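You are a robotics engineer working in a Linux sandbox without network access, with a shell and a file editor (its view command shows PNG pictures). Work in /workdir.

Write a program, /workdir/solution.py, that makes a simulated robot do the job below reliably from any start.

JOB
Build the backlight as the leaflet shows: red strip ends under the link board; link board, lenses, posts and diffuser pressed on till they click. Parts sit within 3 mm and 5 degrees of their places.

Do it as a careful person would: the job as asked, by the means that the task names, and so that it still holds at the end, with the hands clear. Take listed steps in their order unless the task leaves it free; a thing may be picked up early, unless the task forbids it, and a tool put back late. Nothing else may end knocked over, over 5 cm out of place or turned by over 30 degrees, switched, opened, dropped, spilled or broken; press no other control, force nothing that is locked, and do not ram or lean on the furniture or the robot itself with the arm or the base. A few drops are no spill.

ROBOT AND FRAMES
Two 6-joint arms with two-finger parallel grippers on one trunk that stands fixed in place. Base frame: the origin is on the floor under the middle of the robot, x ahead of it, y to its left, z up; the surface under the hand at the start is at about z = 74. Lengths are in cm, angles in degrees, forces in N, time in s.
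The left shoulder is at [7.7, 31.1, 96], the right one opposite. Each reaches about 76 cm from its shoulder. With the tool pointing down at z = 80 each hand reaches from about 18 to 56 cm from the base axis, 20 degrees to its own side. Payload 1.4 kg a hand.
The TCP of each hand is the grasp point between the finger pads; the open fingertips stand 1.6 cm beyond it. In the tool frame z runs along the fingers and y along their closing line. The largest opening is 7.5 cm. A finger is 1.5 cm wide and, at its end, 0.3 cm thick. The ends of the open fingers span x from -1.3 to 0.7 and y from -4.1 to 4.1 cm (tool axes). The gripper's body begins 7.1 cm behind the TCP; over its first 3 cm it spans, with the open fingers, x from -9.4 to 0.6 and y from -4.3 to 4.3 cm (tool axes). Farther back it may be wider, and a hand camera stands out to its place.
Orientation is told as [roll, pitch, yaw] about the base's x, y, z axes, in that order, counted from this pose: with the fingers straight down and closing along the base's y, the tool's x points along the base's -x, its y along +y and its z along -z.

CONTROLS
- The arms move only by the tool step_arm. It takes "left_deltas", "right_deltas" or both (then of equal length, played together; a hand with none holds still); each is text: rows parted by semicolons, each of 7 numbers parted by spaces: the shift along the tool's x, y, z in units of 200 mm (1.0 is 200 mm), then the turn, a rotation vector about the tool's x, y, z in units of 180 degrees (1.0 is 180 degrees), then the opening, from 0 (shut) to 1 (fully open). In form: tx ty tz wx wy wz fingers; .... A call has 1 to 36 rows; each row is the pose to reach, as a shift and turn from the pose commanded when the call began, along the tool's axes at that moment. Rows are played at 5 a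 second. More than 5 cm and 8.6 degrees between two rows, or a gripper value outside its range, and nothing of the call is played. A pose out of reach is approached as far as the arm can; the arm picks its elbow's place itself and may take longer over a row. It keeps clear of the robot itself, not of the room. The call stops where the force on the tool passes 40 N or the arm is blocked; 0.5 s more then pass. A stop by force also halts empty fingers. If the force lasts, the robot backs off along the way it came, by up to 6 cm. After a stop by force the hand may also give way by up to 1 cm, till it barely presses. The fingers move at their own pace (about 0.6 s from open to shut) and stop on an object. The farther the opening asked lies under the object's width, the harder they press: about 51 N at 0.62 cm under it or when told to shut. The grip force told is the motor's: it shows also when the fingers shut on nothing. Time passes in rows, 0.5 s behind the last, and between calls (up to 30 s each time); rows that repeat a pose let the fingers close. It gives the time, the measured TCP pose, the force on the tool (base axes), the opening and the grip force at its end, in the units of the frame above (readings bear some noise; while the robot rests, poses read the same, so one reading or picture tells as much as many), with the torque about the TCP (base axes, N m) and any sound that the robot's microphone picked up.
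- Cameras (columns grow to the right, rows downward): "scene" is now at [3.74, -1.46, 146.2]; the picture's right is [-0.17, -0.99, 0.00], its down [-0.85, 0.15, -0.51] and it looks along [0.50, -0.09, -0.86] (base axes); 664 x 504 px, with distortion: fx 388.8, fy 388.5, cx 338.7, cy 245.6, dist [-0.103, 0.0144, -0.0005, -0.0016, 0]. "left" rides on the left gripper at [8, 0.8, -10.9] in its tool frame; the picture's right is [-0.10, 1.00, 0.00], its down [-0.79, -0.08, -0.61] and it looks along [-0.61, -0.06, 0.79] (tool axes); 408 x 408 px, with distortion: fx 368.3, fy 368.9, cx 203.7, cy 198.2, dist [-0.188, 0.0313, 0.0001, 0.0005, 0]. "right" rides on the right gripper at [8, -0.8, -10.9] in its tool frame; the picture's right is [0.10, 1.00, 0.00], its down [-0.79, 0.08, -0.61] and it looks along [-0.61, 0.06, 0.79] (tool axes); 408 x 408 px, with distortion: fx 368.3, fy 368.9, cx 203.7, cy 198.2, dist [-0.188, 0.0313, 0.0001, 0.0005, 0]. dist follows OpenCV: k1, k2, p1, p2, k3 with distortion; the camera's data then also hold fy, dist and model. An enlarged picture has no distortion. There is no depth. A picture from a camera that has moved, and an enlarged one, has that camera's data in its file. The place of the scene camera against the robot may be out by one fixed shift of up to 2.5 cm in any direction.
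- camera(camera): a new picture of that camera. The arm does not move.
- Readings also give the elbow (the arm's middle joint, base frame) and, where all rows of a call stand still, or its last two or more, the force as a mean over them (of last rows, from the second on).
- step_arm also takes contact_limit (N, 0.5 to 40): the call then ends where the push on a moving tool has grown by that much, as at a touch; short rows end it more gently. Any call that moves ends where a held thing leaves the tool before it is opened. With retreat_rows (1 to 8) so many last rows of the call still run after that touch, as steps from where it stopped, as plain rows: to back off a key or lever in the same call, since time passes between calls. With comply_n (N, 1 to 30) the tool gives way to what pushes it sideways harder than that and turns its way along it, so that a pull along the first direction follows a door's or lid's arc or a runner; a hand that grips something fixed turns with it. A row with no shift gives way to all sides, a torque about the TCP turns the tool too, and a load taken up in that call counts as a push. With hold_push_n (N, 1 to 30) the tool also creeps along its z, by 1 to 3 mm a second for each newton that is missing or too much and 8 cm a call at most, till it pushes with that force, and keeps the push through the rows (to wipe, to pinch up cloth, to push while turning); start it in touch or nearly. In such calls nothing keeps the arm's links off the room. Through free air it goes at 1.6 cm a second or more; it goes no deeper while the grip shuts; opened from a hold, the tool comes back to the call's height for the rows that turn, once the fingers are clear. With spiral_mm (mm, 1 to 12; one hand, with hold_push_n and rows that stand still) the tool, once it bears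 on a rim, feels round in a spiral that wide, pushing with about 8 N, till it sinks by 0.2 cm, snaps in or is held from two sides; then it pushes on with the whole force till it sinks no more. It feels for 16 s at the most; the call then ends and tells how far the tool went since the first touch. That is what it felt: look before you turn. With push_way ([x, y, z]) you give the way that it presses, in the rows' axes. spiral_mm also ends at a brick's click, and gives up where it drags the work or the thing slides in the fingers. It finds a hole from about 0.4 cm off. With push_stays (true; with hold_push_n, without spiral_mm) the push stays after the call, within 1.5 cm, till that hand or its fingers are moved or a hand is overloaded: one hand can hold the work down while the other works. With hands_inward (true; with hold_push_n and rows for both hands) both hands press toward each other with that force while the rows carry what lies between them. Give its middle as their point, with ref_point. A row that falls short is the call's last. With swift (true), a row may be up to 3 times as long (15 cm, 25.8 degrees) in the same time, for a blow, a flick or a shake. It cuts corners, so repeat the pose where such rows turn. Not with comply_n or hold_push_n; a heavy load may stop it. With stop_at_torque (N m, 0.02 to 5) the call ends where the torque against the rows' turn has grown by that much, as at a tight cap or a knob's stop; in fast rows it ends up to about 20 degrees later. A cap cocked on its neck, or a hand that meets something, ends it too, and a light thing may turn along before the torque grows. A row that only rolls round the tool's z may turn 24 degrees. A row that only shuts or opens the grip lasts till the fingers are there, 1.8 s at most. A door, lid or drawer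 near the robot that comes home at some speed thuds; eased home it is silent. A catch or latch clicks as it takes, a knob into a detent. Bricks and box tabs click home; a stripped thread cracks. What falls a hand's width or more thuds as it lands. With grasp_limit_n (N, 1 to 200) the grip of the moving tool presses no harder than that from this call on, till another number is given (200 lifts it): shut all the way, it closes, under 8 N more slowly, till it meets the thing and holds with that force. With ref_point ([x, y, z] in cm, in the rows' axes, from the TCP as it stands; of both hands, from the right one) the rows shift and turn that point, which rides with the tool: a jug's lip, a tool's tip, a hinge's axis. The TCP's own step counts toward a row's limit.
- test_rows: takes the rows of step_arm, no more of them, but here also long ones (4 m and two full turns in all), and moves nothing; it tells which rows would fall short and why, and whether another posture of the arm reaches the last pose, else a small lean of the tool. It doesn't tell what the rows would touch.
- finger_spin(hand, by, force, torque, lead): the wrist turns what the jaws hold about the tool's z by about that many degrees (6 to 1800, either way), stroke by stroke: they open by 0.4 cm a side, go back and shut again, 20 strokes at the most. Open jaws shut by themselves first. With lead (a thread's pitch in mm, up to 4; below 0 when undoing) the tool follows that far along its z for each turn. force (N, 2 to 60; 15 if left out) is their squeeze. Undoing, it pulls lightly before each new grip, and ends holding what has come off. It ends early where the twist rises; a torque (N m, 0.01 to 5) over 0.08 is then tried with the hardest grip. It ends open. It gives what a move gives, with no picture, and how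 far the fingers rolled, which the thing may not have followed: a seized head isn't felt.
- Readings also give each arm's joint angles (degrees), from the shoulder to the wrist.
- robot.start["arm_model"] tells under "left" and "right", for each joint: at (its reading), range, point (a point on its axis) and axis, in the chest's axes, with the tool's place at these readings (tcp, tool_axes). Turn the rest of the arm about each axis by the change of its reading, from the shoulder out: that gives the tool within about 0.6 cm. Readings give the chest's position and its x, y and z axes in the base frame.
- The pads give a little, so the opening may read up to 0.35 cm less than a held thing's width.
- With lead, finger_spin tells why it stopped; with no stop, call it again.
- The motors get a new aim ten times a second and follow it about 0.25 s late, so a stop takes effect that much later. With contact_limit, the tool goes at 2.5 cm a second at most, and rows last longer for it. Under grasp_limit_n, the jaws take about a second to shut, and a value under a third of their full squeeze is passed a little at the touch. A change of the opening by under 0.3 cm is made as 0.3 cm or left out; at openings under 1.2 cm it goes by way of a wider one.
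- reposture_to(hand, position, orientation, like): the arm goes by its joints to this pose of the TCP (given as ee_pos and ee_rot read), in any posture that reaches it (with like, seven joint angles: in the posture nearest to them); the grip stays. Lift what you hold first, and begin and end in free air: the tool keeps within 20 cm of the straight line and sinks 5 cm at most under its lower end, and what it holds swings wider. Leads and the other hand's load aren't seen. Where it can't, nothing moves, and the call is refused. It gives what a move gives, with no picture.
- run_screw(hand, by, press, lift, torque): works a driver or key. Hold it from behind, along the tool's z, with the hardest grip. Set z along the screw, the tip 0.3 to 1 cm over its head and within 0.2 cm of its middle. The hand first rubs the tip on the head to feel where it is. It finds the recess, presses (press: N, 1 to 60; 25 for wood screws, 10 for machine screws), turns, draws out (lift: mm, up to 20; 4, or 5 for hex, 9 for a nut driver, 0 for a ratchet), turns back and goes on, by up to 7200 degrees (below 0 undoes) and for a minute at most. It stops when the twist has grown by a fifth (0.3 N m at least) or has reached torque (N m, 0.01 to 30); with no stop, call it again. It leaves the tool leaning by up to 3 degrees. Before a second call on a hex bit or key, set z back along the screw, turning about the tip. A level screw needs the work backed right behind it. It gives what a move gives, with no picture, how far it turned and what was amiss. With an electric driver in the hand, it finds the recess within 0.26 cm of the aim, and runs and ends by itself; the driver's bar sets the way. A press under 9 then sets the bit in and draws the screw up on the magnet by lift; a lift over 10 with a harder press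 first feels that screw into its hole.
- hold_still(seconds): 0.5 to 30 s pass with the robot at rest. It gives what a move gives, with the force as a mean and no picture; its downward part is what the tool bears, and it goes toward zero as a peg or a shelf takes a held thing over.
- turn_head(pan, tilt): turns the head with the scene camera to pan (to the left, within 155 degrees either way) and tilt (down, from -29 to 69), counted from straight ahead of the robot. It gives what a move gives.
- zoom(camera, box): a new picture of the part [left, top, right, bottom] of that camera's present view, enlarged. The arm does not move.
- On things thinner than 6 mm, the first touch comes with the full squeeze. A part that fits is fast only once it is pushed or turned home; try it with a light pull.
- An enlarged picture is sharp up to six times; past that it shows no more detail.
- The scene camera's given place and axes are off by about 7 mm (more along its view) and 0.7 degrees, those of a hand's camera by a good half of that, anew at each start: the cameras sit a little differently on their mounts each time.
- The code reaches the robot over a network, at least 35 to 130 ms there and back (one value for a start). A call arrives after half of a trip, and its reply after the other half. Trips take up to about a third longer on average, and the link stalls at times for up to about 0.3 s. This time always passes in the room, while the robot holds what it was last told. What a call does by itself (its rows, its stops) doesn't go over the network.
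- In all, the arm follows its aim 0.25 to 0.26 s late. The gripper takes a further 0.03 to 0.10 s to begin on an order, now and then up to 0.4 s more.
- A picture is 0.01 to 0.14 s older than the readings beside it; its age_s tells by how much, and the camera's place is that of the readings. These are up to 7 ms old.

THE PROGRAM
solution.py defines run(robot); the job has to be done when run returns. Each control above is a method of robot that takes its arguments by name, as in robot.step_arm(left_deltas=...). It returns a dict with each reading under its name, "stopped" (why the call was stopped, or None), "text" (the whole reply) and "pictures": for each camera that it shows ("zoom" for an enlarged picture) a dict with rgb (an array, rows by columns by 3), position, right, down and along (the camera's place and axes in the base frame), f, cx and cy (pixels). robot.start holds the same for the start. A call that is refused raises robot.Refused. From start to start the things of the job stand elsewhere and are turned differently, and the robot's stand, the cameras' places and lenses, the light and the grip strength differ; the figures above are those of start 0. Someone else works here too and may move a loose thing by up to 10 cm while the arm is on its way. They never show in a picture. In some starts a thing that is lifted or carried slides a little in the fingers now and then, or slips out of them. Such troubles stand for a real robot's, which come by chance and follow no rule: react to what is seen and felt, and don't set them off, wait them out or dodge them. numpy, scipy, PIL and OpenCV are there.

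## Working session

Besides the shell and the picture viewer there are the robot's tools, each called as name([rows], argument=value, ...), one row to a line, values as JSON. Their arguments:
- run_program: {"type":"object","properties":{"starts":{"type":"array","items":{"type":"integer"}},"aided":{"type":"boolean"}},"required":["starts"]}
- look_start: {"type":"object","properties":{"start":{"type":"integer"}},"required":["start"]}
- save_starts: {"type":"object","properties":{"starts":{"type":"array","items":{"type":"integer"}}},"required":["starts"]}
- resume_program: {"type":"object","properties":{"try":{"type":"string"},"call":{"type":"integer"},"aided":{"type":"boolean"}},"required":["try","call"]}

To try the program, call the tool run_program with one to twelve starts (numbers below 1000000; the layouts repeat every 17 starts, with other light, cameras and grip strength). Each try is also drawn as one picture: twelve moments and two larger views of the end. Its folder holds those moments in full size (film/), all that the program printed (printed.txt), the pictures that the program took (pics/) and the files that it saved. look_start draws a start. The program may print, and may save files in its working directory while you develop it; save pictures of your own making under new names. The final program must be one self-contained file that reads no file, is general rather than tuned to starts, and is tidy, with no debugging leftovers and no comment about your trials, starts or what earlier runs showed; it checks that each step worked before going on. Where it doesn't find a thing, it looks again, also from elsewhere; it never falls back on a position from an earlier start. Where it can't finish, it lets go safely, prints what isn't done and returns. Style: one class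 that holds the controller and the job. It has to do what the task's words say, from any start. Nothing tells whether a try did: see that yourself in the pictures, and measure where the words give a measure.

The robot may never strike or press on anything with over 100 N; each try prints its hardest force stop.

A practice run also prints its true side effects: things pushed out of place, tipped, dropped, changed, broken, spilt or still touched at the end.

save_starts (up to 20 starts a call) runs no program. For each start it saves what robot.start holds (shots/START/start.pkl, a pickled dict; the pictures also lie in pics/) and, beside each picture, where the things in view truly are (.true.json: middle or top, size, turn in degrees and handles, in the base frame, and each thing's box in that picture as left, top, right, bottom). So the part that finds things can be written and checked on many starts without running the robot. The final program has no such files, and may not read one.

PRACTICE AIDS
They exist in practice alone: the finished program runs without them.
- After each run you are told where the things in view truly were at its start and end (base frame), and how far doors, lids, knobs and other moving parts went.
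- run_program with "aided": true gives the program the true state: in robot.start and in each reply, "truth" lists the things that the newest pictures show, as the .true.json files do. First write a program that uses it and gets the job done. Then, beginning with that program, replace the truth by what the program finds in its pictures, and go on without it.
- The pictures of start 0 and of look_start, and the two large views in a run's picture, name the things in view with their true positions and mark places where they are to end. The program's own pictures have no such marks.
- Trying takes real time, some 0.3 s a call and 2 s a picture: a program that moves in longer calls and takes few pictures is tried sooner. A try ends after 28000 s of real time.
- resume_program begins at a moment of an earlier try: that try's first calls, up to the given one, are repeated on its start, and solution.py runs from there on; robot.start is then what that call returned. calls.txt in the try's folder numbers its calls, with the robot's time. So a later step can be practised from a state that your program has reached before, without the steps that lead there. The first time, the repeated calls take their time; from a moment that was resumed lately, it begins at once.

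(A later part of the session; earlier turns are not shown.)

```bash
cd /workdir; cat src/p3_base.py src/p4_find.py
```

```text
# ---------------------------------------------------------------- the robot

FULL_OPENING = 7.5
# A joint truly stands off its reading by an offset, by flex under weight, by backlash, and by a drifting rest.
JOINT_ERROR_MEAN = np.array([[0] * 6, [0, 0.05, 0.05, 0.38, 0.2, 0], [0.13, 0.04, 0, 0.02, 0.05, 0.06], [0] * 6])
JOINT_ERROR_SPREAD = np.array([[0.7, 0.7, 0.9, 1.7, 1.4, 2.0], [0.01, 0.03, 0.08, 0.2, 0.5, 0.3],
                               [0.06, 0.03, 0.03, 0.04, 0.05, 0.06], [0.08, 0.06, 0.06, 0.12, 0.12, 0.15]])
BASE_SPREAD = np.array([0.9, 0.4, 0.5, 0.2, 0.6, 0.1])
# Doubts, as spreads of a pose: of a loose part that is not quite where it was, and of a held one.
ASTRAY = np.array([0.6, 0.6, 0.25, 6, 6, 10])
CREPT, SLID = np.array([0.03, 0.01, 0.03, 0.2, 0.6, 0.2]), np.array([0.35, 0.03, 0.35, 2, 10, 2])
PLAY = np.array([0.05, 0.025, 0, 0, 0, 0.1])    # of a strip on its pins, and of the lenses on it
DETOUR, DRAG = 8, 5.0    # cost of setting a part down on its way; length of a drag
PARKED = {"left": pose((26, 43, 100), DOWN), "right": pose((18, -55, 100), spin(-60 * Z) @ DOWN)}
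ASIDE = {"left": np.array([38, 30, 92.0]), "right": np.array([36, -50, 92.0])}    # where a hand waits with a part
CLEAR_SPOT = np.array([38.0, 0.0, 0.0])    # a path that would meet a tall thing is bent toward this spot
CRUISE, APPROACH = TABLE + 6, 4.6          # lowest height on the way across; height of the first look over a goal
FARTHEST = 81.0                            # no hand gets to a part that lies farther ahead
HOVER = 0.55                               # height over its entry at which a part is lined up
SIGHT = np.array([-0.45, 0.0, 0.89])       # tool axes: where a hand camera sees well, just ahead of the fingers
TILES = [[u, v, u + 224, v + 170] for v in (100, 250) for u in (30, 235, 440)]    # of the scene camera's view


class Backlight:
    """Controller and job. One Kalman filter holds the errors of arms and cameras and the poses of all parts."""

    def __init__(self, robot):
        self.robot = robot
        self.reply = robot.start
        self.clicks = 0
        self.covariance = np.zeros((0, 0))
        self.nodes, self.numbers = [], itertools.count()
        self.head = self.pan = None
        self.ground = np.full(MAP_SIZE, TABLE, np.float32)
        self.bare, self.beyond = np.zeros((2, *MAP_SIZE), bool)
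        self.arms = {hand: self.new_arm(hand) for hand in SIDE}
        self.seats = seats()
        self.setbacks, self.mishaps, self.detour = [], 0, DETOUR
        self.rolls = itertools.cycle((0, 70, -70))
        self.up_to_date = self.oriented = self.closed = False

    def note(self, text):
        print(f"{self.reply['time_s']:4.0f} s  {text}")

    def call(self, control, **arguments):
        """Calls a control of the robot, keeps its readings and listens for clicks."""
        try:
            reply = getattr(self.robot, control)(**arguments)
        except self.robot.Refused as refusal:
            raise RuntimeError(f"{control} was refused: {refusal}") from refusal
        heard = str(reply.get("heard"))
        self.clicks += ("snap" in heard or "click" in heard) - ("pop" in heard)
        if "left_ee_pos" in reply:
            self.reply = reply
        return reply

    def attempt(self, step, *arguments):
        """Tries a step and notes what goes wrong in it. Tells whether it went through."""
        try:
            step(*arguments)
        except RuntimeError as mishap:
            self.note(mishap)
            return False
        return True

    # ------------------------------------------------------------ what is known

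    def new_node(self, kind, covariance, **fields):
        old, size = len(self.covariance), len(covariance)
        self.covariance = np.pad(self.covariance, (0, size))
        self.covariance[old:, old:] = covariance
        node = Record(number=next(self.numbers), kind=kind, slots=np.arange(old, old + size), **fields)
        self.nodes.append(node)
        return node

    def new_thing(self, kind, local, spread, parent=None):
        return self.new_node(kind, np.diag(np.square(spread)), local=local, parent=parent)

    def new_arm(self, hand):
        tool = self.read_tool(hand)
        joints = solve_joints(hand, tool)
        base = self.new_thing("base", pose(shoulder(hand)), BASE_SPREAD)
        arm = self.new_node("arm", np.diag(JOINT_ERROR_SPREAD.ravel() ** 2), hand=hand, parent=base, joints=joints,
                            aim=joints, aim_known=True, errors=JOINT_ERROR_MEAN.copy(), slack=np.zeros(6),
                            trail=TRAIL.copy(), opening=FULL_OPENING, grasp=None)
        arm.lens = prepare(self.robot.start["pictures"][hand])
        arm.mount = inverse(tool) @ arm.lens.told
        arm.camera = self.new_thing("camera", arm.mount, [0.3] * 3 + [0.35] * 3, arm)
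        return arm

    def forget(self, node):
        keep = np.setdiff1d(np.arange(len(self.covariance)), node.slots)
        self.covariance = self.covariance[np.ix_(keep, keep)]
        self.nodes.remove(node)
        for other in self.nodes:
            other.slots = np.searchsorted(keep, other.slots)

    def loosen(self, node, spread):
        self.covariance[node.slots, node.slots] += np.square(spread)

    def reattach(self, thing, parent, where, spread):
        """Gives a thing a new parent and a pose (in the base frame) that owes nothing to earlier pictures."""
        thing.parent, thing.local = parent, inverse(self.where(parent)) @ where
        self.covariance[thing.slots, :] = self.covariance[:, thing.slots] = 0
        self.loosen(thing, spread)

    def tie(self, thing, witness):
        """A thing on the table whose place was told by a camera or a hand shares that one's error."""
        point = thing.local[:3, 3]
        sight = point - self.where(witness)[:3, 3] if witness.kind == "camera" else Z
        rows = self.sensitivity(witness, point)
        rows[:3] -= np.outer(sight / sight[2], rows[2])
        rows[3:5] = 0
        shared = rows @ self.covariance
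        self.covariance[thing.slots, :] += shared
        self.covariance[:, thing.slots] += shared.T
        self.covariance[np.ix_(thing.slots, thing.slots)] += shared @ rows.T

    def error_terms(self, arm, joints):
        return np.array([np.ones(6), weight_torques(arm.hand, joints), arm.slack, np.ones(6)])

    def joint_errors(self, arm, joints):
        return (arm.errors * self.error_terms(arm, joints)).sum(axis=0)

    def footing(self, arm):
        """Takes the arm's nominal poses to true ones."""
        return arm.parent.local @ pose(-shoulder(arm.hand))

    def true_joints(self, arm, tools):
        return solve_joints(arm.hand, inverse(self.footing(arm)) @ tools)

    def motor_joints(self, arm, tool):
        """The joint readings at which the tool truly has this pose."""
        joints = self.true_joints(arm, tool)
        return joints - self.joint_errors(arm, joints)

    def where(self, node):
        if node is None:
            return np.eye(4)
        if node.kind == "arm":
            return self.footing(node) @ forward(node.hand, node.joints + self.joint_errors(node, node.joints))
        return self.where(node.parent) @ node.local

    def sensitivity(self, node, point):
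        """How a node moves, as a twist about a point, with each unknown of the filter."""
        rows = np.zeros((6, len(self.covariance)))
        while node is not None:
            if node.kind == "arm":
                points, axes, _ = linkage(node.hand, node.joints + self.joint_errors(node, node.joints))
                columns = twist_columns(axes, carry(self.footing(node), points), point)
                rows[:, node.slots] = np.hstack([columns * term for term in self.error_terms(node, node.joints)])
            else:
                axes = self.where(node.parent)[:3, :3]
                rows[:3, node.slots[:3]] = axes
                rows[:, node.slots[3:]] = twist_columns(axes.T, self.where(node)[:3, 3], point)
            node = node.parent
        return rows

    def absorb(self, fit):
        self.loosen(fit.node, fit.doubt)
        gain = self.covariance @ fit.sensitivity.T @ np.linalg.inv(np.eye(6) + fit.information @ fit.spread)
        change = gain @ fit.pull
        self.covariance -= gain @ fit.information @ fit.sensitivity @ self.covariance
        self.covariance = (self.covariance + self.covariance.T) / 2
        for node in self.nodes:
            own = change[node.slots]
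            if node.kind == "arm":
                node.errors += own.reshape(4, 6)
                continue
            if node.kind in ROUND:    # a turn about its own axis can't be seen
                own[3:] -= node.local[:3, 2] * (own[3:] @ node.local[:3, 2])
            node.local = nudged(node.local, own)

    # ------------------------------------------------------------ looking

    def things(self, *kinds):
        return [node for node in self.nodes if node.kind in (kinds or SHAPES)]

    def fingers(self, arm, nearer=0.0):
        half = self.reply[arm.hand + "_width"] / 2 - nearer
        return [(FINGERS[side], self.where(arm) @ pose(side * half * Y)) for side in (1, -1)]

    def robot_shapes(self, camera):
        """The shapes of the robot that may hide something from a camera."""
        found = [(PLATE, np.eye(4))]
        if camera is not self.head:
            return found + self.fingers(camera.parent, 0.04) + [(PALM, self.where(camera.parent))]
        for arm in self.arms.values():
            points = carry(self.footing(arm), linkage(arm.hand, arm.joints)[0])
            found += [(limb, pose(a, swing(Z, b - a))) for limb, a, b in zip(LIMBS, points[1:], points[2:])]
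            found += self.fingers(arm) + [(GRIPPER, self.where(arm))]
        return found

    def screens(self, picture, node):
        """The shapes that may stand between the camera and a thing."""
        eye, found = self.where(picture.camera)[:3, 3], self.robot_shapes(picture.camera)
        sight = unit(self.where(node)[:3, 3] - eye)
        for thing in self.things():
            body, where = SHAPES[thing.kind], self.where(thing)
            if thing is not node and norm(np.cross(where[:3, 3] - eye, sight)) < body.radius + SHAPES[node.kind].radius:
                found.append((body, where))
        return found

    def compare(self, picture, node, doubt=0, body=None, where=None):
        """Matches a node with a picture; doubt is a spread added to its own for this search."""
        finger = body is not None
        body, where = (body, where) if finger else (SHAPES[node.kind], self.where(node))
        camera = self.where(picture.camera) @ picture.turned
        if not inside(picture, project(picture, carry(inverse(camera) @ where, body.edges[::5, :3]))).any():
            return None
        rows = self.sensitivity(node, where[:3, 3]) - self.sensitivity(picture.camera, where[:3, 3])
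        doubt = np.zeros(len(node.slots)) + doubt
        own = rows[:, node.slots] * doubt
        spread = rows @ self.covariance @ rows.T + own @ own.T + np.diag([0.015] * 3 + [0.06] * 3) ** 2
        fit = match(picture, camera, body, where, spread, [] if finger else self.screens(picture, node))
        if fit:
            fit.node, fit.doubt, fit.sensitivity, fit.spread = node, doubt, rows, spread
            if node.kind == "lens" and node.parent is None and not right_way_up(picture, camera, nudged(where, fit.twist)):
                fit.share *= 0.6
            if node.kind == "board":    # its shaded sides seldom show
                fit.share *= 1.15
        return fit

    def observe(self, picture, node, doubt=0, least=0.62, **finger):
        """Takes in what a picture shows of a node. Tells whether it is there, or None where it is out of sight."""
        fit = self.compare(picture, node, doubt, **finger)
        if not fit or fit.count < 24:
            return None
        if fit.share < least or fit.surprise > 30:
            return False
        self.absorb(fit)
        return True

    def snap(self, arm, point=None, half=95):
        """A picture of a hand's camera: its whole view, or enlarged round a point."""
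        if point is None:
            picture = self.call("camera", camera=arm.hand)["pictures"][arm.hand]
        else:
            pixel = project(arm.lens, carry(inverse(self.where(arm.camera)), point))
            pixel = np.clip(pixel, half, arm.lens.size - 1 - half).astype(int).tolist()
            box_ = [middle + side * half for side in (-1, 1) for middle in pixel]
            picture = self.call("zoom", camera=arm.hand, box=box_)["pictures"]["zoom"]
        picture = prepare(picture)
        picture.camera, picture.turned = arm.camera, np.eye(4)
        return picture

    def take_in(self, picture, but=None):
        """Observes the things in a picture, the large ones first, and drops small ones that are plainly not there."""
        for thing in sorted(self.things(), key=lambda thing: (thing is not self.pan, -SHAPES[thing.kind].radius)):
            if thing is not but and self.observe(picture, thing) is False and thing.kind in ROUND and not thing.parent:
                if self.observe(picture, thing, ASTRAY, least=0.7) is False:
                    self.forget(thing)
                    self.up_to_date &= self.missing(thing.kind) <= 0

    def look_at(self, arm, thing, point=None, half=95):
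        """Takes in a new picture, with one thing last. Tells whether that one is there, or None."""
        picture = self.snap(arm, point, half)
        self.take_in(picture, thing)
        return picture, self.observe(picture, thing)

    # ------------------------------------------------------------ moving

    def read_tool(self, hand):
        turn = Rotation.from_euler("xyz", self.reply[hand + "_ee_rot"], degrees=True).as_matrix()
        return pose(self.reply[hand + "_ee_pos"], turn @ DOWN)

    def track(self, arm, joints):
        """Takes new joint readings: backlash is taken up, and the drifting errors lose their memory."""
        change = joints - arm.joints
        arm.joints, arm.slack = joints, np.clip(arm.slack - change / 0.2, -1, 1)
        kept = np.exp(-np.minimum(abs(change), 0.5) / 3 - norm(change) / 40)
        slots = arm.slots[-6:]
        arm.errors[-1] *= kept
        self.covariance[slots, :] *= kept[:, None]
        self.covariance[:, slots] *= kept
        self.covariance[slots, slots] += (1 - kept ** 2) * JOINT_ERROR_SPREAD[-1] ** 2

    def play(self, arm, path):
        """Plays joint aims, one to a row."""
        for first in range(0, len(path), 36):
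            rows, back = path[first:first + 36], inverse(forward(arm.hand, arm.aim))
            steps = [back @ forward(arm.hand, joints) for joints in rows]
            numbers = [(*step[:3, 3] / 20, *spin_of(step) / 180, arm.opening / FULL_OPENING) for step in steps]
            text = ";".join(" ".join(f"{number:.6f}" for number in row) for row in numbers)
            reply = self.call("step_arm", **{arm.hand + "_deltas": text})
< truncated lines 288-439 >
..."A map of how high things stand on the table."""
        heights = self.ground.copy()
        for thing in self.things():
            if thing not in but and thing.parent not in self.arms.values():
                stamp(heights, SHAPES[thing.kind], self.where(thing))
        return heights

    def lens_of(self, picture):
        return self.where(picture.camera) @ picture.turned

    def spot(self, plan, pixels, height):
        """The points at a height that pixels of a plan show."""
        camera = self.lens_of(plan)
        rays = np.insert((pixels - plan.centre) / plan.focal, 2, 1, axis=-1) @ camera[:3, :3].T
        return camera[:3, 3] + rays * (height - camera[2, 3]) / rays[..., 2:]

    def table_spots(self, plan):
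        return self.spot(plan, np.dstack(np.meshgrid(*map(np.arange, plan.size))), TABLE)

    def covered(self, plan, things, swell=0.0, shapes=()):
        """The pixels of a plan that some things, or other shapes, cover."""
        mask, view = np.zeros(plan.size[::-1], np.uint8), inverse(self.lens_of(plan))
        for body, where in [*shapes, *((SHAPES[thing.kind], self.where(thing)) for thing in things)]:
            paint(mask, plan, body, view @ where, swell / plan.cell)
        return mask > 0

    def plan_of(self, pictures, camera, low, high, cell):
        plan = from_above(pictures, self.where(camera), low, high, cell)
        plan.camera = camera
        plan.seen &= ~self.covered(plan, (), 0.1, self.robot_shapes(camera))
        return plan

    def rests(self, plan, kind, pixel, anchor, axes, heights):
        """Guesses at a part, turned about like this, whose anchor point shows at a pixel: kind, pose and spread."""
        body, level = SHAPES[kind], TABLE + 0.5
        for _ in range(2):
            start = pose(self.spot(plan, pixel, level) - axes @ anchor, axes)
            level = carry(settle(body, start, heights), anchor)[2]
        poses = []
        trials = [(0.3 * way, 0) for way in (0 * X, X, -X, Y, -Y)] + [(0, -4), (0, 3)] * (kind == "strip")
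        for shift, balance in trials:
            where = settle(body, shifted(start, shift), heights, balance)
            where = shifted(where, self.spot(plan, pixel, carry(where, anchor)[2]) - carry(where, anchor))
            if all(abs(carry(where, body.corners) - carry(other, body.corners))[:, 2].max() > 0.15 for other in poses):
                poses.append(where)
        reach = np.maximum(abs((body.corners - body.middle) @ axes.T).max(axis=0), 0.9)
        for where in poses:
            slant = np.ptp(body.corners @ (where[2, :3] - axes[2]))
            play = (0.03 if level < TABLE + 0.9 else 0.08) if slant < 0.15 else 0.3 if len(poses) > 1 else 0.08
            aside = 0.3 + 0.2 * max(slant - 0.5, 0)
            yield kind, where, np.r_[aside, aside, play, np.degrees([*(0.6 * play / reach[1::-1]), aside / reach.max()])]

    def posit(self, plan, guess):
        """Enters a guess among the things. The pan is never entered twice: it is moved, with all that sits in it."""
        kind, where, spread = guess
        thing = self.pan if kind == "pan" and self.pan else self.new_thing(kind, where, spread)
        self.reattach(thing, None, where, spread)
        self.tie(thing, plan.camera)
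        return thing

    def adopt(self, plan, guesses, least, enough=0.9):
        """Matches guesses with a plan, and keeps the best if that much of its outline is found."""
        best = None
        for guess in guesses:
            thing = self.posit(plan, guess)
            fit = self.compare(plan, thing)
            if thing is not self.pan:
                self.forget(thing)
            merit = fit.share - 0.004 * fit.surprise if fit and fit.count >= 24 else 0
            merit -= 0.14 * (guess[0] == "lens" and abs(guess[1][2, 2]) < 0.5)    # a lens seldom lies on its side
            self.log("guess", guess[0], guess[1][:3, 3], angle(guess[1][:3, 2], Z), merit)
            if merit > least:
                best, least = guess, merit
            if merit > enough:
                break
        if best is None:
            return None
        thing = self.posit(plan, best)
        self.observe(plan, thing, least=0)
        return thing

    def large_guesses(self, plan, kind, pixel, yaw):
        height = PATTERNS[kind][0]
        if kind in ("pan", "mat", "rack"):
            place = self.spot(plan, pixel, TABLE + height) - height * Z
            for turn in (yaw, yaw + 180) if kind == "pan" else (yaw,):
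                yield kind, pose(place, spin(turn * Z)), np.array([0.6, 0.6, 0.02, 0.08, 0.08, 2])
            return
        heights = self.heights(*self.loose("lens", "post"))
        for roll in (0, 90, -90, 180) if kind == "board" else (0,):
            yield from self.rests(plan, kind, pixel, height * Z, spin(yaw * Z) @ spin(roll * Y), heights)

    def find_large(self, plan, kind):
        """Looks for one more thing of a kind by its pattern of colours."""
        known = self.loose(kind) + [seat.thing for seat in self.seats if seat.thing]
        free = plan.seen & (table_top(plan)[1] if kind == "pan" else ~self.covered(plan, known, 0.2))
        masks = {name: mask & free for name, mask in colours(plan.rgb).items()}
        masks["wood"] = cv2.morphologyEx(np.uint8(masks["wood"]), cv2.MORPH_TOPHAT, disc(2.5 / plan.cell))    # bars only
        for score, pixel, yaw in pattern_peaks(masks, plan.seen, plan.cell, PATTERNS[kind][1], 4, 6):
            self.log("peak", kind, score)
            if score > 0.2:
                guesses = self.large_guesses(plan, kind, pixel, yaw)
                thing = self.adopt(plan, guesses, 0.55 if kind == "rack" else 0.6, 0.9 + (kind == "pan"))
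                if thing:
                    return thing
        return None

    def small_guesses(self, plan, blot, heights):
        """Ways in which a lens or a post may lie at a pale blot, the likeliest first."""
        sizes, ways = np.linalg.eigh(np.cov(blot.T))
        yaw = heading(ways[:, 1] * (1, -1))
        posts = [("post", yaw, 90), ("post", yaw + 180, 90), ("post", 0, 0)]
        lenses = [("lens", 0, 0), ("lens", 0, 180), ("lens", yaw + 90, 90), ("lens", yaw - 90, 90)]
        for kind, turn, tilt in lenses + posts if sizes[1] < 1.9 * sizes[0] else posts + lenses:
            if self.missing(kind) > -2:
                axes = spin(turn * Z) @ spin(tilt * Y)
                yield from self.rests(plan, kind, blot.mean(axis=0), SHAPES[kind].middle, axes, heights)

    def pale_spots(self, plan):
        """The pixels of a plan that may show a lens or a post which is not on the list."""
        red, _, blue = cv2.split(cv2.GaussianBlur(plan.rgb, (0, 0), 0.08 / plan.cell))
        free = plan.seen & ~self.covered(plan, self.things("board", "lens", "post") + self.loose("strip"), 0.2)
        square, bright = np.ones((int(2.6 / plan.cell) | 1,) * 2, np.uint8), free & (red > 115)
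        pale = cv2.morphologyEx(red, cv2.MORPH_TOPHAT, square) > 45
        strips, sheet = (self.covered(plan, self.things(kind), 0.2) for kind in ("strip", "diffuser"))
        floor = self.covered(plan, (), 0, [(PAN_MOUTH, self.where(self.pan))]) & free & ~strips
        if floor.any():
            pale[floor] = blue[floor] > 1.13 * np.percentile(blue[floor], 65)
        for white in (strips & bright, sheet & bright):    # on a white part a lens shows by its tint, a post by its shade
            if white.any():
                tint = blue[white] / red[white]
                pale[white] = tint > 1.09 * np.median(tint)
        if self.oriented and self.missing("post") > 0:
            pale |= sheet & (cv2.morphologyEx(red, cv2.MORPH_BLACKHAT, square) > 14)
        pale &= bright & colours(plan.rgb)["plain"] & ~height_at(self.beyond, self.table_spots(plan))
        pale = cv2.morphologyEx(pale.astype(np.uint8), cv2.MORPH_OPEN, disc(0.3 / plan.cell))
        return cv2.morphologyEx(pale, cv2.MORPH_CLOSE, disc(1 / plan.cell))

    def find_small(self, plan):
        """Looks for lenses and posts among the pale blots of a plan."""
        pale, scale = self.pale_spots(plan), 1 / plan.cell
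        heights = cv2.morphologyEx(self.heights(*self.things("lens", "post")), cv2.MORPH_OPEN, np.ones((5, 5), np.uint8))
        for _ in range(25):
            _, density, _, peak = cv2.minMaxLoc(cv2.GaussianBlur(pale.astype(np.float32), (0, 0), 0.5 * scale))
            if density < 0.55:
                break
            near = cv2.circle(np.zeros_like(pale), peak, int(2 * scale), 1, -1) & pale
            labels = cv2.connectedComponents(near)[1]
            blot = np.argwhere(labels == labels[peak[::-1]] if labels[peak[::-1]] else near)[:, ::-1]
            self.log("blot", density, len(blot) / scale ** 2)
            thing = self.adopt(plan, self.small_guesses(plan, blot, heights), 0.66) if len(blot) < 8 * scale ** 2 else None
            pale[self.covered(plan, [thing] if thing else (), 0.2)] = 0
            cv2.circle(pale, peak, int(0.9 * scale), 0, -1)

    def chart(self, plan):
        """Maps the bare table, what lies beyond it, and the tall things behind the parts."""
        blue, table = table_top(plan)
        other = plan.seen & ~blue & ~self.covered(plan, self.things(), 0.5, [(PAN_MOUTH, self.where(self.pan))])
        other = cv2.morphologyEx(other.astype(np.uint8), cv2.MORPH_OPEN, disc(2.5 / plan.cell))
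        other = cv2.morphologyEx(other, cv2.MORPH_CLOSE, np.ones((int(4 / plan.cell) | 1,) * 2, np.uint8)) > 0
        spots = self.table_spots(plan)
        tall = other & ((spots[..., 0] > 52) | (spots[..., 1] > 46))
        floor = cv2.dilate(np.uint8(colours(plan.rgb)["light"] & plan.seen & ~table), disc(1 / plan.cell)) > 0
        cells = np.dstack([*(MAP_CORNER[:, None, None] + CELL * np.indices(MAP_SIZE)), np.full(MAP_SIZE, TABLE)])
        pixels = np.clip(project(plan, carry(inverse(self.lens_of(plan)), cells)), 0, plan.size - 1).astype(int)
        self.bare, self.beyond, tall = (mask[pixels[..., 1], pixels[..., 0]]
                                        for mask in (table & ~other, tall | floor | (spots[..., 0] > FARTHEST), tall))
        self.ground = np.float32(TABLE + 20 * tall)

    def overview(self):
        """A plan of the whole table from the scene camera, with the hands out of the way."""
        self.park_both()
        tiles = [prepare(self.call("zoom", camera="scene", box=tile)["pictures"]["zoom"]) for tile in TILES]
        self.head = self.head or self.new_thing("camera", tiles[0].told, [1.2] * 3 + [0.5] * 3)
        return self.plan_of(tiles, self.head, (14, -78), (84, 66), 0.1)

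    def find_pan(self, plan):
        """Makes sure of the pan's place. Tells whether it is new."""
        if self.pan and self.observe(plan, self.pan, (0.05, 0.05, 0, 0, 0, 0.2), least=0.72) is not False:
            return False
        before = self.pan.local if self.pan else None
        pan = self.find_large(plan, "pan")
        if not pan and before is None:
            raise RuntimeError("the pan is not in view")
        if not pan:
            self.posit(plan, ("pan", before, (0.3, 0.3, 0.02, 0.08, 0.08, 1)))
        self.pan = pan or self.pan
        return before is None or norm(twist_to(self.pan.local, before)[:2]) > 0.3

    def survey(self):
        """Brings the list of things in line with what the scene camera shows. Tells whether the pan has moved."""
        plan = self.overview()
        moved = self.find_pan(plan)
        for thing in self.loose():
            if thing is not self.pan and self.observe(plan, thing, least=0.8) is False:
                self.forget(thing)
        for kind in ("mat", "rack", "diffuser", "strip", "board"):
            while self.missing(kind) and self.find_large(plan, kind):
                pass
        if not self.holder():
            self.chart(plan)
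        self.find_small(plan)
        self.up_to_date = True
        return moved

    def viewpoint(self, arm, target, turn):
        """The easiest tool pose, rolled by a turn, from which a hand's camera looks at a point."""
        tools, costs = [], []
        for lean, side, distance in itertools.product(range(-30, 41, 10), (-20, 0, 20), (23, 28, 34)):
            axes = spin(heading(target - shoulder(arm.hand)) * Z) @ spin(-lean * Y) @ spin(side * X) @ spin(turn * Z) @ DOWN
            tools.append(pose(target - axes @ (distance * SIGHT + arm.mount[:3, 3]), axes))
            costs.append(distance / 4 + (angle(axes @ SIGHT, -Z) / 25) ** 2)
        tools, points = np.array(tools), hand_points(FULL_OPENING)
        costs += self.effort(arm, tools)
        costs[(overreach(shifted(tools, -2 * X), points) > 0) | (clearance(self.ground, tools, points) < 7)] = np.inf
        return tools[costs.argmin()] if np.isfinite(costs.min()) else None

    def rummage(self, arm, picture, target):
        """Looks for parts that are not on the list in a picture of a hand's camera."""
        plan = self.plan_of([picture], arm.camera, target[:2] - 16, target[:2] + 16, 0.07)
        for kind in ("rack", "diffuser", "strip", "board"):
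            if self.missing(kind):
                self.find_large(plan, kind)
        self.find_small(plan)

    def peer(self, target, turn, thing=None):
        """Looks at a spot with the nearer hand's camera; a thing that is said to lie there is found anew."""
        arm = self.arms["left" if target[1] > 0 else "right"]
        tool = self.viewpoint(arm, target, turn)
        if tool is not None:
            arm.opening = FULL_OPENING
            self.go(arm, tool)
            picture = self.snap(arm)
            if thing:
                self.forget(thing)
            self.take_in(picture)
            self.rummage(arm, picture, target)

    def search(self, kind):
        """Looks over the table with the hands' cameras for a part that the scene camera does not show."""
        spots = [self.where(thing)[:3, 3] for thing in self.things("rack") * (kind == "strip") + [self.pan]]
        spots += [np.array([x, y, TABLE]) for x in (24, 42, 58) for y in (-45, -25, -5, 15, 35)]
        for target, turn in itertools.product(spots, (-70, 70)):
            if not self.loose(kind):
                self.peer(target, turn)

    def calibrate(self, arm):
        """Learns an arm's errors from views of its own fingers and of the pan. Tells whether the pan was seen."""
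        seen = 0
        for turn, opening in ((-60, 7.5), (60, 2), (0, 4.5)):
            tool = self.viewpoint(arm, self.where(self.pan)[:3, 3], turn)
            if tool is not None:
                arm.opening = opening
                self.go(arm, tool)
                picture = self.snap(arm)
                for finger in range(2):
                    body, where = self.fingers(arm)[finger]
                    self.observe(picture, arm, body=body, where=where)
                if self.observe(picture, self.pan):
                    seen += 1
                    self.take_in(picture, self.pan)
        return seen > 1

    def log(self, *words):
        pass
```

```bash
cd /workdir; cat src/p5_plan.py src/p6_handle.py
```

```text
    # ------------------------------------------------------------ planning

    def holder(self):
        return next((arm for arm in self.arms.values() if arm.grasp), None)

    def site(self, seat):
        """Where a part belongs; a lens follows its strip."""
        frame = self.where(seat.bearer.thing) @ inverse(seat.bearer.local) if seat.bearer else self.where(self.pan)
        return frame @ seat.local

    def effort(self, arm, tools):
        return strain(arm.hand, self.true_joints(arm, tools), tools)

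    def visit_costs(self, arm, tools, heights=None, points=None):
        """The cost of coming down to each tool pose: infinite where the hand can't, or would meet something."""
        costs = self.effort(arm, tools)
        index = np.flatnonzero(np.isfinite(costs))
        barred = joint_margin(self.true_joints(arm, shifted(tools[index], APPROACH * Z))) < 0.5
        near = tools[index, 0, 3] < PLATE_FRONT + 17
        low, close, above = (overreach(shifted(tools[index[near]], rise * Z), hand_points(2.5)) for rise in (-0.3, 1.5, APPROACH))
        costs[index[near]] += above
        barred[near] |= low + close > 0
        if heights is not None:
            overlap = -clearance(heights, tools[index], points)
            costs[index] += 30 * np.maximum(overlap - 0.05, 0)
            barred |= overlap > 0.25
        costs[index[barred]] = np.inf
        for failed in self.setbacks:
            apart, alike = norm(tools[:, :3, 3] - failed[:3, 3]), (tools[:, :3, :3] * failed[:3, :3]).sum(axis=1)
            costs += 3 * (apart < 9) * (alike[:, 1] ** 2 > 0.9) + 3 * (apart < 2) * (alike[:, 2] > 0.98)
        return costs

    def picks(self, thing, where):
        """The grasps that the arms can reach on a part that lies like this."""
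        heights = self.heights(thing)
        found, options = grasps(thing.kind, where, heights), []
        for arm in self.arms.values() if found else ():
            costs = self.visit_costs(arm, where @ np.array([grasp.hold for grasp in found]))
            options += [Record(**vars(grasp), arm=arm, thing=thing, heights=heights, effort=grasp.cost + cost, failed=False)
                        for grasp, cost in zip(found, costs) if np.isfinite(cost)]
        return options

    def candidates(self, kind):
        """The grasps on the loose parts of a kind; parts that lie in the pan come first."""
        options = {False: [], True: []}
        for thing in self.loose(kind):
            in_pan = (abs(carry(inverse(self.where(self.pan)), self.where(thing)[:3, 3])[:2]) < (14, 9)).all()
            options[in_pan] += self.picks(thing, self.where(thing))
        return options[True] or options[False]

    def easiest_press(self, arm, tools, costs, force):
        """Adds the cost of pressing to the costs of those tool poses that may be the best, and tells which one is."""
        least = np.inf
        for k in np.argsort(costs):
            if costs[k] < least:
                costs[k] += cramp(arm.hand, tools[k], force)
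                least = min(least, costs[k])
        return costs.argmin()

    def seat_plan(self, grasp, seat):
        """The cost of taking a part to its seat with a grasp, and the best of the part's turns there."""
        ways = SYMMETRY[seat.kind]
        tools = self.site(seat) @ ways @ grasp.hold
        points = np.vstack([hand_points(grasp.width + 0.5, grasp.width), SIGHT_LINE])
        costs = 1.5 * self.visit_costs(grasp.arm, tools, grasp.heights, points)
        costs += (np.maximum(angle(tools[:, :3, 2], -Z) - 30, 0) / 3) ** 2    # a steep lean spoils fine moves
        costs += 30 * (seat.kind == "board" and abs(grasp.hold[1, 3]) > 2.5)    # pressed at one end, it jams
        best = self.easiest_press(grasp.arm, tools, costs, PUSH[seat.kind])
        return costs[best], ways[best]

    def free_places(self, seat, heights):
        """Places where a part may be left on its way to a seat, with a cost for each."""
        heights = np.where(self.bare, heights, TABLE + 20)
        edges = cv2.morphologyEx(heights, cv2.MORPH_GRADIENT, np.ones((3, 3), np.uint8)) > 0.2
        room = cv2.distanceTransform(np.uint8(~edges), cv2.DIST_L2, 3) * CELL
        spots = MAP_CORNER + 10 * CELL * np.argwhere(self.bare[::10, ::10])
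        goal = carry(self.where(self.pan), seat.local[:3, 3])
        next_hand = min(SIDE, key=lambda hand: norm(shoulder(hand) - goal))
        costs = ((norm(spots - shoulder(next_hand)[:2]) - 38) / 9) ** 2 + np.maximum(30 - spots[:, 0], 0)
        costs += 10 / np.clip(height_at(room, spots), 1, 6) if seat.kind in ROUND else 1
        best = np.argsort(costs)[:800]
        places = shifted(np.tile(turns(30), (len(best), 1, 1)), np.repeat(np.c_[spots[best], 0 * best], 12, axis=0))
        places[:, 2, 3] = beds(seat.kind, places, heights)
        safe = np.isfinite(places[:, 2, 3])
        costs = np.repeat(costs[best], 12) + 5 * (places[:, 2, 3] > TABLE + 2)
        return Record(poses=places[safe], costs=costs[safe])

    def rest_plans(self, grasp, places, limit=np.inf):
        """Ways to set a part down from a grasp, so that it stands better or lies nearer; the best first."""
        options = []
        for poise in poises(grasp.thing.kind, grasp.hold, grasp.width + 0.8)[:6]:
            if poise.cost > limit:
                break
            tools, rests = places.poses @ poise.tool, places.poses @ poise.rest
            best = np.argsort(places.costs + self.visit_costs(grasp.arm, tools))[:150]
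            costs = self.visit_costs(grasp.arm, tools[best], grasp.heights, hand_points(grasp.width + 0.8))
            options += [Record(tool=tools[k], rest=rests[k], flips=poise.flips, cost=cost + poise.cost + places.costs[k])
                        for k, cost in zip(best, costs) if np.isfinite(cost)]
        return sorted(options, key=lambda option: option.cost)

    def best_grasp(self, options, seat, by_stages=True):
        """The grasp that gets a part to a seat most easily, at once or by way of a resting place."""
        best, least, places = None, np.inf, {}
        options = sorted(options, key=lambda grasp: grasp.effort)
        for grasp in options:
            if grasp.effort < least:
                grasp.total = grasp.effort + self.seat_plan(grasp, seat)[0]
                best, least = (grasp, grasp.total) if grasp.total < least else (best, least)
        for grasp in options if by_stages else ():
            ahead = grasp.effort + self.detour
            if ahead < least:
                key = grasp.thing.number
                places[key] = places.get(key) or self.free_places(seat, grasp.heights)
                plans = self.rest_plans(grasp, places[key], least - ahead)
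                if plans and ahead + plans[0].cost < least:
                    best = grasp
                    grasp.total = least = ahead + plans[0].cost
        return best

    def best_rest(self, grasp, seat):
        """The way to set a held part down from which it gets on best, or None."""
        tried = []
        for plan in self.rest_plans(grasp, self.free_places(seat, grasp.heights)):
            if all(norm(twist_to(plan.rest, other.rest) * (1, 1, 1, 0.1, 0.1, 0.06)) > 3.5 for other in tried):
                onward = self.best_grasp(self.picks(grasp.thing, plan.rest), seat, plan.flips > 0)
                plan.total = plan.cost + (onward.total if onward else 100)
                tried.append(plan)
            if len(tried) >= (4 if any(other.total < 100 for other in tried) else 10):
                break
        return min(tried, key=lambda plan: plan.total, default=None)

    def drag_plans(self, thing):
        """Ways to slide a part with the closed fingertips to where it can be pinched."""
        body, where, points = SHAPES[thing.kind], self.where(thing), hand_points(0)
        heights, all_heights, middle = self.heights(thing), self.heights(), carry(where, body.middle)
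        for degrees in range(0, 360, 30):
            way = spin(degrees * Z) @ X
            path = np.array([shifted(where, way * length) for length in np.linspace(0.5, DRAG, 10)])
            if clearance(heights, path, body.points).min() < -0.15 or not height_at(self.bare, middle + DRAG * way):
                continue
            onward = min((grasp.effort for grasp in self.picks(thing, path[-1])), default=np.inf)
            rear = min(((middle - carry(where, body.corners)) @ way).max(), 5)
            for arm in self.arms.values() if np.isfinite(onward) else ():
                tools, costs = [], []
                for lean, roll, back in itertools.product(range(-30, 67, 6), range(-90, 91, 45), (1.1, 0.5, 0.1, -0.3)):
                    axes = spin(heading(middle - shoulder(arm.hand)) * Z) @ spin(-lean * Y) @ spin(roll * Z) @ DOWN
                    tip = axes @ points[(points[:24] @ axes[2]).argmin()]
                    tools.append(pose(middle - (rear + back) * way - tip, axes))
                    costs.append(onward - 8 * back)
                tools = np.array(tools)
                tools[:, 2, 3] -= np.minimum(clearance(all_heights, tools, points), clearance(heights, tools, points) - 0.25)
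                costs += self.visit_costs(arm, tools) + self.visit_costs(arm, shifted(tools, DRAG * way), heights, points)
                costs[clearance(all_heights, shifted(tools, way), points) > 0.1] = np.inf
                if np.isfinite(costs.min()):
                    yield Record(arm=arm, thing=thing, way=way, cost=costs.min(), hold=inverse(where) @ tools[costs.argmin()])

    # ------------------------------------------------------------ handling

    def lift(self, arm, height=APPROACH):
        self.glide(arm, shifted(self.where(arm), height * Z))

    def come_over(self, arm, thing, hold):
        """Travels to a point over a loose part and makes sure that the part still lies there."""
        before = self.where(thing)
        self.go(arm, shifted(before @ hold, APPROACH * Z))
        picture, seen = self.look_at(arm, thing)
        if seen or self.observe(picture, thing, ASTRAY, least=max(0.75 - 0.07 * self.mishaps, 0.5)) is not False:
            return
        self.forget(thing)
        self.rummage(arm, picture, before[:3, 3])
        self.up_to_date &= self.missing(thing.kind) <= 0
        raise RuntimeError(f"the {thing.kind} does not lie as it did")

    def pick(self, grasp):
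        arm, thing = grasp.arm, grasp.thing

        def goal(height=0.0):
            return shifted(self.where(thing) @ grasp.hold, height * Z)

        arm.opening = grasp.opening
        self.setbacks.append(goal())
        self.come_over(arm, thing, grasp.hold)
        room = clearance(self.heights(thing), goal(), hand_points(grasp.opening, grasp.width))
        if room < -0.3 or (room > 0.3 and grasp.thin) or joint_margin(self.true_joints(arm, goal())) < 0.3:
            raise RuntimeError(f"the {thing.kind} needs another grasp")
        for height in (1.5, 0.6):
            self.glide(arm, goal(height))
            self.look_at(arm, thing, goal()[:3, 3])
        for _ in range(4):
            miss = twist_to(goal(), self.where(arm))
            if miss[2] < -0.1:
                self.glide(arm, goal(), 0.5, free=False)
            elif norm(miss[:2]) > 0.2 and not grasp.thin:
                self.trim(arm, goal()[:3, 3], miss * (1, 1, 0, 0, 0, 0))
        self.log("at grasp", twist_to(goal(), self.where(arm)))
        if twist_to(goal(), self.where(arm))[2] < -0.6:
            raise RuntimeError(f"something keeps the fingers from the {thing.kind}")
        if grasp.thin:
            self.push(arm, 3)
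        if thing.kind in ROUND:    # its size in a close view tells how far off it is
            self.look_at(arm, thing, carry(self.where(thing), SHAPES[thing.kind].middle), 55)
        offset = twist_to(inverse(self.where(arm)) @ goal(), np.eye(4))
        self.up_to_date, was_up_to_date = False, self.up_to_date
        width = self.grip(arm, 0)
        self.log("width", width, offset)
        if not -0.36 < width - grasp.width < 0.15:
            raise RuntimeError(f"the fingers missed the {thing.kind}")
        # The pads centre the part and turn it square; in their own plane it stays as it lay.
        held = nudged(np.eye(4), offset * (1, 0, 1, 0, 1, 0)) @ inverse(grasp.hold)
        self.reattach(thing, arm, self.where(arm) @ held, [0.1, 0.05, 0.1, 1.5, 1.5, 1])
        arm.grasp, self.up_to_date = grasp, was_up_to_date
        self.lift(arm)
        self.check_hold(arm, self.snap(arm, None if SHAPES[thing.kind].radius > 6 else self.where(arm)[:3, 3]))
        self.setbacks.pop()

    def check_hold(self, arm, picture):
        """Sees how the held part sits in the fingers, for it may have slid."""
        grasp = arm.grasp
        if self.reply[arm.hand + "_width"] < grasp.width - 0.5:
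            raise RuntimeError(f"the {grasp.thing.kind} has left the fingers")
        fits = [self.compare(picture, grasp.thing, doubt) for doubt in (CREPT, SLID)]
        fits = [fit for fit in fits if fit and fit.count >= 24 and fit.share > 0.5]
        if fits:
            self.absorb(max(fits, key=lambda fit: fit.share - 0.06 * (fit is not fits[0])))
        self.log("hold", [(round(fit.share, 2), fit.count, round(fit.surprise)) for fit in fits],
                 twist_to(grasp.thing.local @ grasp.hold, np.eye(4)))
        grasp.hold = inverse(grasp.thing.local)
        return bool(fits)

    def let_go(self, arm, gap):
        self.grip(arm, self.reply[arm.hand + "_width"] + gap)
        arm.grasp = None

    def put_down(self, arm, plan):
        """Sets the held part down on the way to its seat."""
        thing, carried = arm.grasp.thing, plan.tool @ arm.grasp.thing.local

        def goal(height):
            return shifted(carried @ inverse(thing.local), height * Z)

        self.detour += DETOUR
        self.go(arm, goal(APPROACH))
        picture = self.snap(arm)
        self.check_hold(arm, picture)
        self.take_in(picture, thing)
        if angle(goal(0)[:3, 2], plan.tool[:3, 2]) > 5:
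            raise RuntimeError(f"the {thing.kind} has turned in the fingers")
        self.glide(arm, goal(0.6))
        self.glide(arm, goal(0), 0.5, free=False)
        self.push(arm, 2.5, rows=2)
        self.push(arm, 0, rows=1)
        miss = twist_to(self.where(thing), carried)
        self.log("put", miss)
        self.let_go(arm, 0.9)
        self.reattach(thing, None, nudged(plan.rest, miss * (1, 1, 0, 0, 0, 1)), [0.2, 0.2, 0.03, 0.7, 0.7, 4])
        self.tie(thing, arm)
        self.lift(arm)
        self.come_over(arm, thing, inverse(self.where(thing)) @ shifted(self.where(arm), -APPROACH * Z))

    def drag(self, plan):
        """Slides a part with the closed fingertips, resting lightly on it or just behind it."""
        arm, thing = plan.arm, plan.thing
        arm.opening = 0.0
        self.come_over(arm, thing, plan.hold)
        self.glide(arm, shifted(self.where(thing) @ plan.hold, Z))
        self.look_at(arm, thing, self.where(thing)[:3, 3])
        start = self.where(thing) @ plan.hold
        self.setbacks.append(start)
        self.forget(thing)
        self.up_to_date = False
        self.glide(arm, start, 0.5, free=False)
        self.push(arm, 2)
        load = self.loaded(arm, 2)
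        path = [self.motor_joints(arm, shifted(start, length * plan.way)) + load for length in np.linspace(1, DRAG + 1, 6)]
        self.play(arm, self.rows_along(arm, path, 0.15))
        self.lift(arm)

    def press(self, arm, hardest):
        """Presses down, harder and harder, till something clicks. Tells whether it did."""
        before, force = self.clicks, 8.0
        while True:
            pushed = self.attempt(self.push, arm, force)
            felt = norm(self.reply[arm.hand + "_ft_force"])
            self.log("push", force, self.reply[arm.hand + "_ft_force"], self.clicks - before)
            harder = min(force + 6, hardest, force * 38 / max(felt, 1))
            if self.clicks > before or harder < force + 1 or not pushed:
                break
            force = harder
        self.attempt(self.push, arm, 0.5, 2)
        return self.clicks > before

    def look_at_seat(self, arm, near):
        """Sees the held part and the pan in one picture, and makes sure that the pan has not been moved."""
        thing = arm.grasp.thing
        point = carry(self.where(arm), 1.5 * Z) if near and SHAPES[thing.kind].radius < 6 else None
        picture = self.snap(arm, point, 110)
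        self.check_hold(arm, picture)
        for node in self.things("strip", "lens") if thing.kind == "lens" else ():
            self.loosen(node, PLAY * (node.parent is self.pan))
        fits = [self.compare(picture, node) for node in self.things() if self.pan in (node, node.parent)]
        fits = [fit for fit in fits if fit and fit.count >= 24]
        self.log("seat", [(fit.node.kind, round(fit.share, 2), fit.count, round(fit.surprise)) for fit in fits])
        if not near and fits and sum(fit.share * fit.count for fit in fits) < 0.5 * sum(fit.count for fit in fits):
            self.up_to_date = False
            raise RuntimeError("the pan is not where it was")
        for fit in fits:
            self.observe(picture, fit.node, least=0.52)
        if thing.kind == "diffuser":
            self.observe(self.view_of_pan(), thing, least=0.55)

    def view_of_pan(self):
        """An enlarged picture of the pan from the scene camera."""
        lens = prepare(self.robot.start["pictures"]["scene"])
        pixel = project(lens, carry(inverse(self.where(self.head)), self.where(self.pan)[:3, 3] + 3 * Z))
        box_ = [*(pixel - (125, 95)).astype(int).tolist(), *(pixel + (125, 95)).astype(int).tolist()]
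        picture = prepare(self.call("zoom", camera="scene", box=box_)["pictures"]["zoom"])
        picture.camera, picture.turned = self.head, np.eye(4)
        return picture

    def miss(self, thing, goal, where):
        """The twist that takes a part from a pose to its goal, and how far that moves the part's holes sideways."""
        twist = twist_to(goal, where) * (1, 1, 1, 1, 1, thing.kind not in ROUND)
        return twist, norm(twist[:2]) + np.radians(abs(twist[5])) * 0.6 * SHAPES[thing.kind].radius

    def line_up(self, arm, entry):
        """Brings the held part, by looking and trimming, to where the shoulder will lower it into its place."""
        thing = arm.grasp.thing
        for attempt in range(8):
            self.look_at_seat(arm, near=True)
            where = self.where(thing)
            height = where[2, 3] - entry()[2, 3]
            miss, aside = self.miss(thing, entry(), self.lowered(arm, where, height))
            self.log("miss", height, miss)
            slant = norm(miss[3:5]) / (1 + 0.15 * attempt)
            if not 0.15 < height < 0.9 or norm(miss[:2]) > 0.5 or slant > (1.1 if SHAPES[thing.kind].radius > 6 else 3):
                if height < 0.9:
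                    self.lift(arm, 1.2)
                self.glide(arm, self.lowered(arm, entry(), -HOVER) @ inverse(thing.local))
            elif aside > 0.07 + 0.03 * attempt:
                self.trim(arm, where[:3, 3], miss)
            else:
                return
        raise RuntimeError(f"the {thing.kind} can't be lined up")

    def ease_in(self, arm, place):
        """Lowers the held part by the shoulder alone; if it lands on top of its pins, slides it till it drops over them."""
        thing, clicks = arm.grasp.thing, self.clicks
        slide, drop = np.zeros(6), twist_to(self.where(thing), place())[2]
        for attempt in range(9):
            self.trim(arm, self.where(thing)[:3, 3], slide, drop + 0.27)
            self.log("down", twist_to(self.where(thing), place(0)))
            self.look_at_seat(arm, near=True)
            miss, aside = self.miss(thing, place(UNPRESSED[thing.kind]), self.where(thing))
            self.log("seen down", twist_to(self.where(thing), place(0)))
            if self.clicks > clicks or np.hypot(aside, min(miss[2], 0)) < (0.5 if thing.kind == "diffuser" else 0.22):
                return
            if aside > 0.8 or miss[2] < -0.8:    # something may lie in the way
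                self.up_to_date = False
                break
            slide, drop = miss * (1 + 0.15 * (attempt + 1) / max(aside, 0.25)), 0
            if attempt > 3 or (attempt > 0 and aside < 0.12):    # the view does not tell the way: feel round
                slide = miss + np.r_[0.33 * spin(135 * attempt * Z) @ X, 0, 0, 0]
        raise RuntimeError(f"the {thing.kind} came down beside its place")

    def install(self, arm, seat, turn):
        """Takes the held part to its seat, presses it home and lets go."""
        thing = arm.grasp.thing

        def place(height=ENTRY[seat.kind]):
            return shifted(self.site(seat) @ turn, height * Z)

        self.setbacks.append(place(0) @ inverse(thing.local))
        self.go(arm, place(APPROACH) @ inverse(thing.local))
        self.look_at_seat(arm, near=False)
        tool = place(0) @ inverse(thing.local)
        if (clearance(self.heights(), tool, hand_points(arm.grasp.width)) < -0.3
                or joint_margin(self.true_joints(arm, tool)) < 0.3):
            raise RuntimeError(f"the {thing.kind} has turned in the fingers")
        self.glide(arm, shifted(self.lowered(arm, place(), -HOVER), 0.9 * Z) @ inverse(thing.local))
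        self.look_at_seat(arm, near=True)
        self.glide(arm, self.lowered(arm, place(), -HOVER) @ inverse(thing.local))
        self.line_up(arm, place)
        before = self.clicks
        self.ease_in(arm, place)
        if seat.kind in ("strip", "diffuser"):
            self.push(arm, PUSH[seat.kind])
            self.log("pushed", twist_to(self.where(thing), place(0)))
            if twist_to(self.where(thing), place(0))[2] > 0.28 + 0.3 * (seat.kind == "diffuser"):
                raise RuntimeError(f"the {thing.kind} does not go down")
            self.push(arm, 0.5, rows=2)
        elif self.clicks == before and not self.press(arm, min(PUSH[seat.kind] + 2 * len(self.setbacks), 38)):
            arm.grasp.failed = True
            raise RuntimeError(f"the {thing.kind} did not click")
        self.let_go(arm, 0.6)
        self.reattach(thing, self.pan, place(0), 0.02)
        self.loosen(self.pan, (0.03, 0.03, 0, 0, 0, 0.1))
        seat.thing = thing
        self.setbacks.pop()
        self.lift(arm)
        if seat.kind == "strip":
            self.check_seat(seat, self.snap(arm))

    def check_seat(self, seat, picture):
        """Measures how a part that does not click lies; one that is not down on its place counts as loose again."""
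        thing = seat.thing
        home = thing.local
        self.take_in(picture, thing)
        seen = self.observe(picture, thing, (0.2, 0.2, 0.2, 2, 1, 1), least=0.55)
        ends = SHAPES[thing.kind].corners
        apart = norm(carry(thing.local, ends) - carry(home, ends)).max()
        self.log("check", seen, apart, twist_to(thing.local, home))
        if seen is False or apart > (0.36 if seat.kind == "strip" else 0.6):
            seat.thing, self.up_to_date = None, bool(seen) and self.up_to_date
            self.reattach(thing, None, self.where(thing), [0.1, 0.1, 0.1, 1, 1, 1])
            raise RuntimeError(f"the {thing.kind} is not down on its place")
        self.reattach(thing, self.pan, self.where(self.pan) @ home, [0.04, 0.04, 0.03, 0.3, 0.1, 0.2])

    def press_on(self, spot):
        """Presses with closed fingertips on a spot, given in the pan's frame. Tells whether something clicked."""
        point, options = carry(self.where(self.pan), spot), []
        for arm, lean, roll in itertools.product(self.arms.values(), range(-10, 31, 5), range(-90, 91, 30)):
            axes = spin(heading(point - shoulder(arm.hand)) * Z) @ spin(-lean * Y) @ spin(roll * Z) @ DOWN
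            tool = pose(point - FINGER_TIP * axes[:, 2], axes)
            cost = self.visit_costs(arm, tool[None])[0] + abs(lean) / 10 + cramp(arm.hand, tool, 34)
            options.append(Record(cost=cost, arm=arm, tool=tool))
        best = min(options, key=lambda option: option.cost)
        if not np.isfinite(best.cost):
            return False
        best.arm.opening = 0.0
        self.go(best.arm, shifted(best.tool, 2 * Z))
        self.grip(best.arm, 0, rows=2)
        self.glide(best.arm, best.tool, 0.4, free=False)
        clicked = self.press(best.arm, 38)
        self.lift(best.arm, 3)
        return clicked
```

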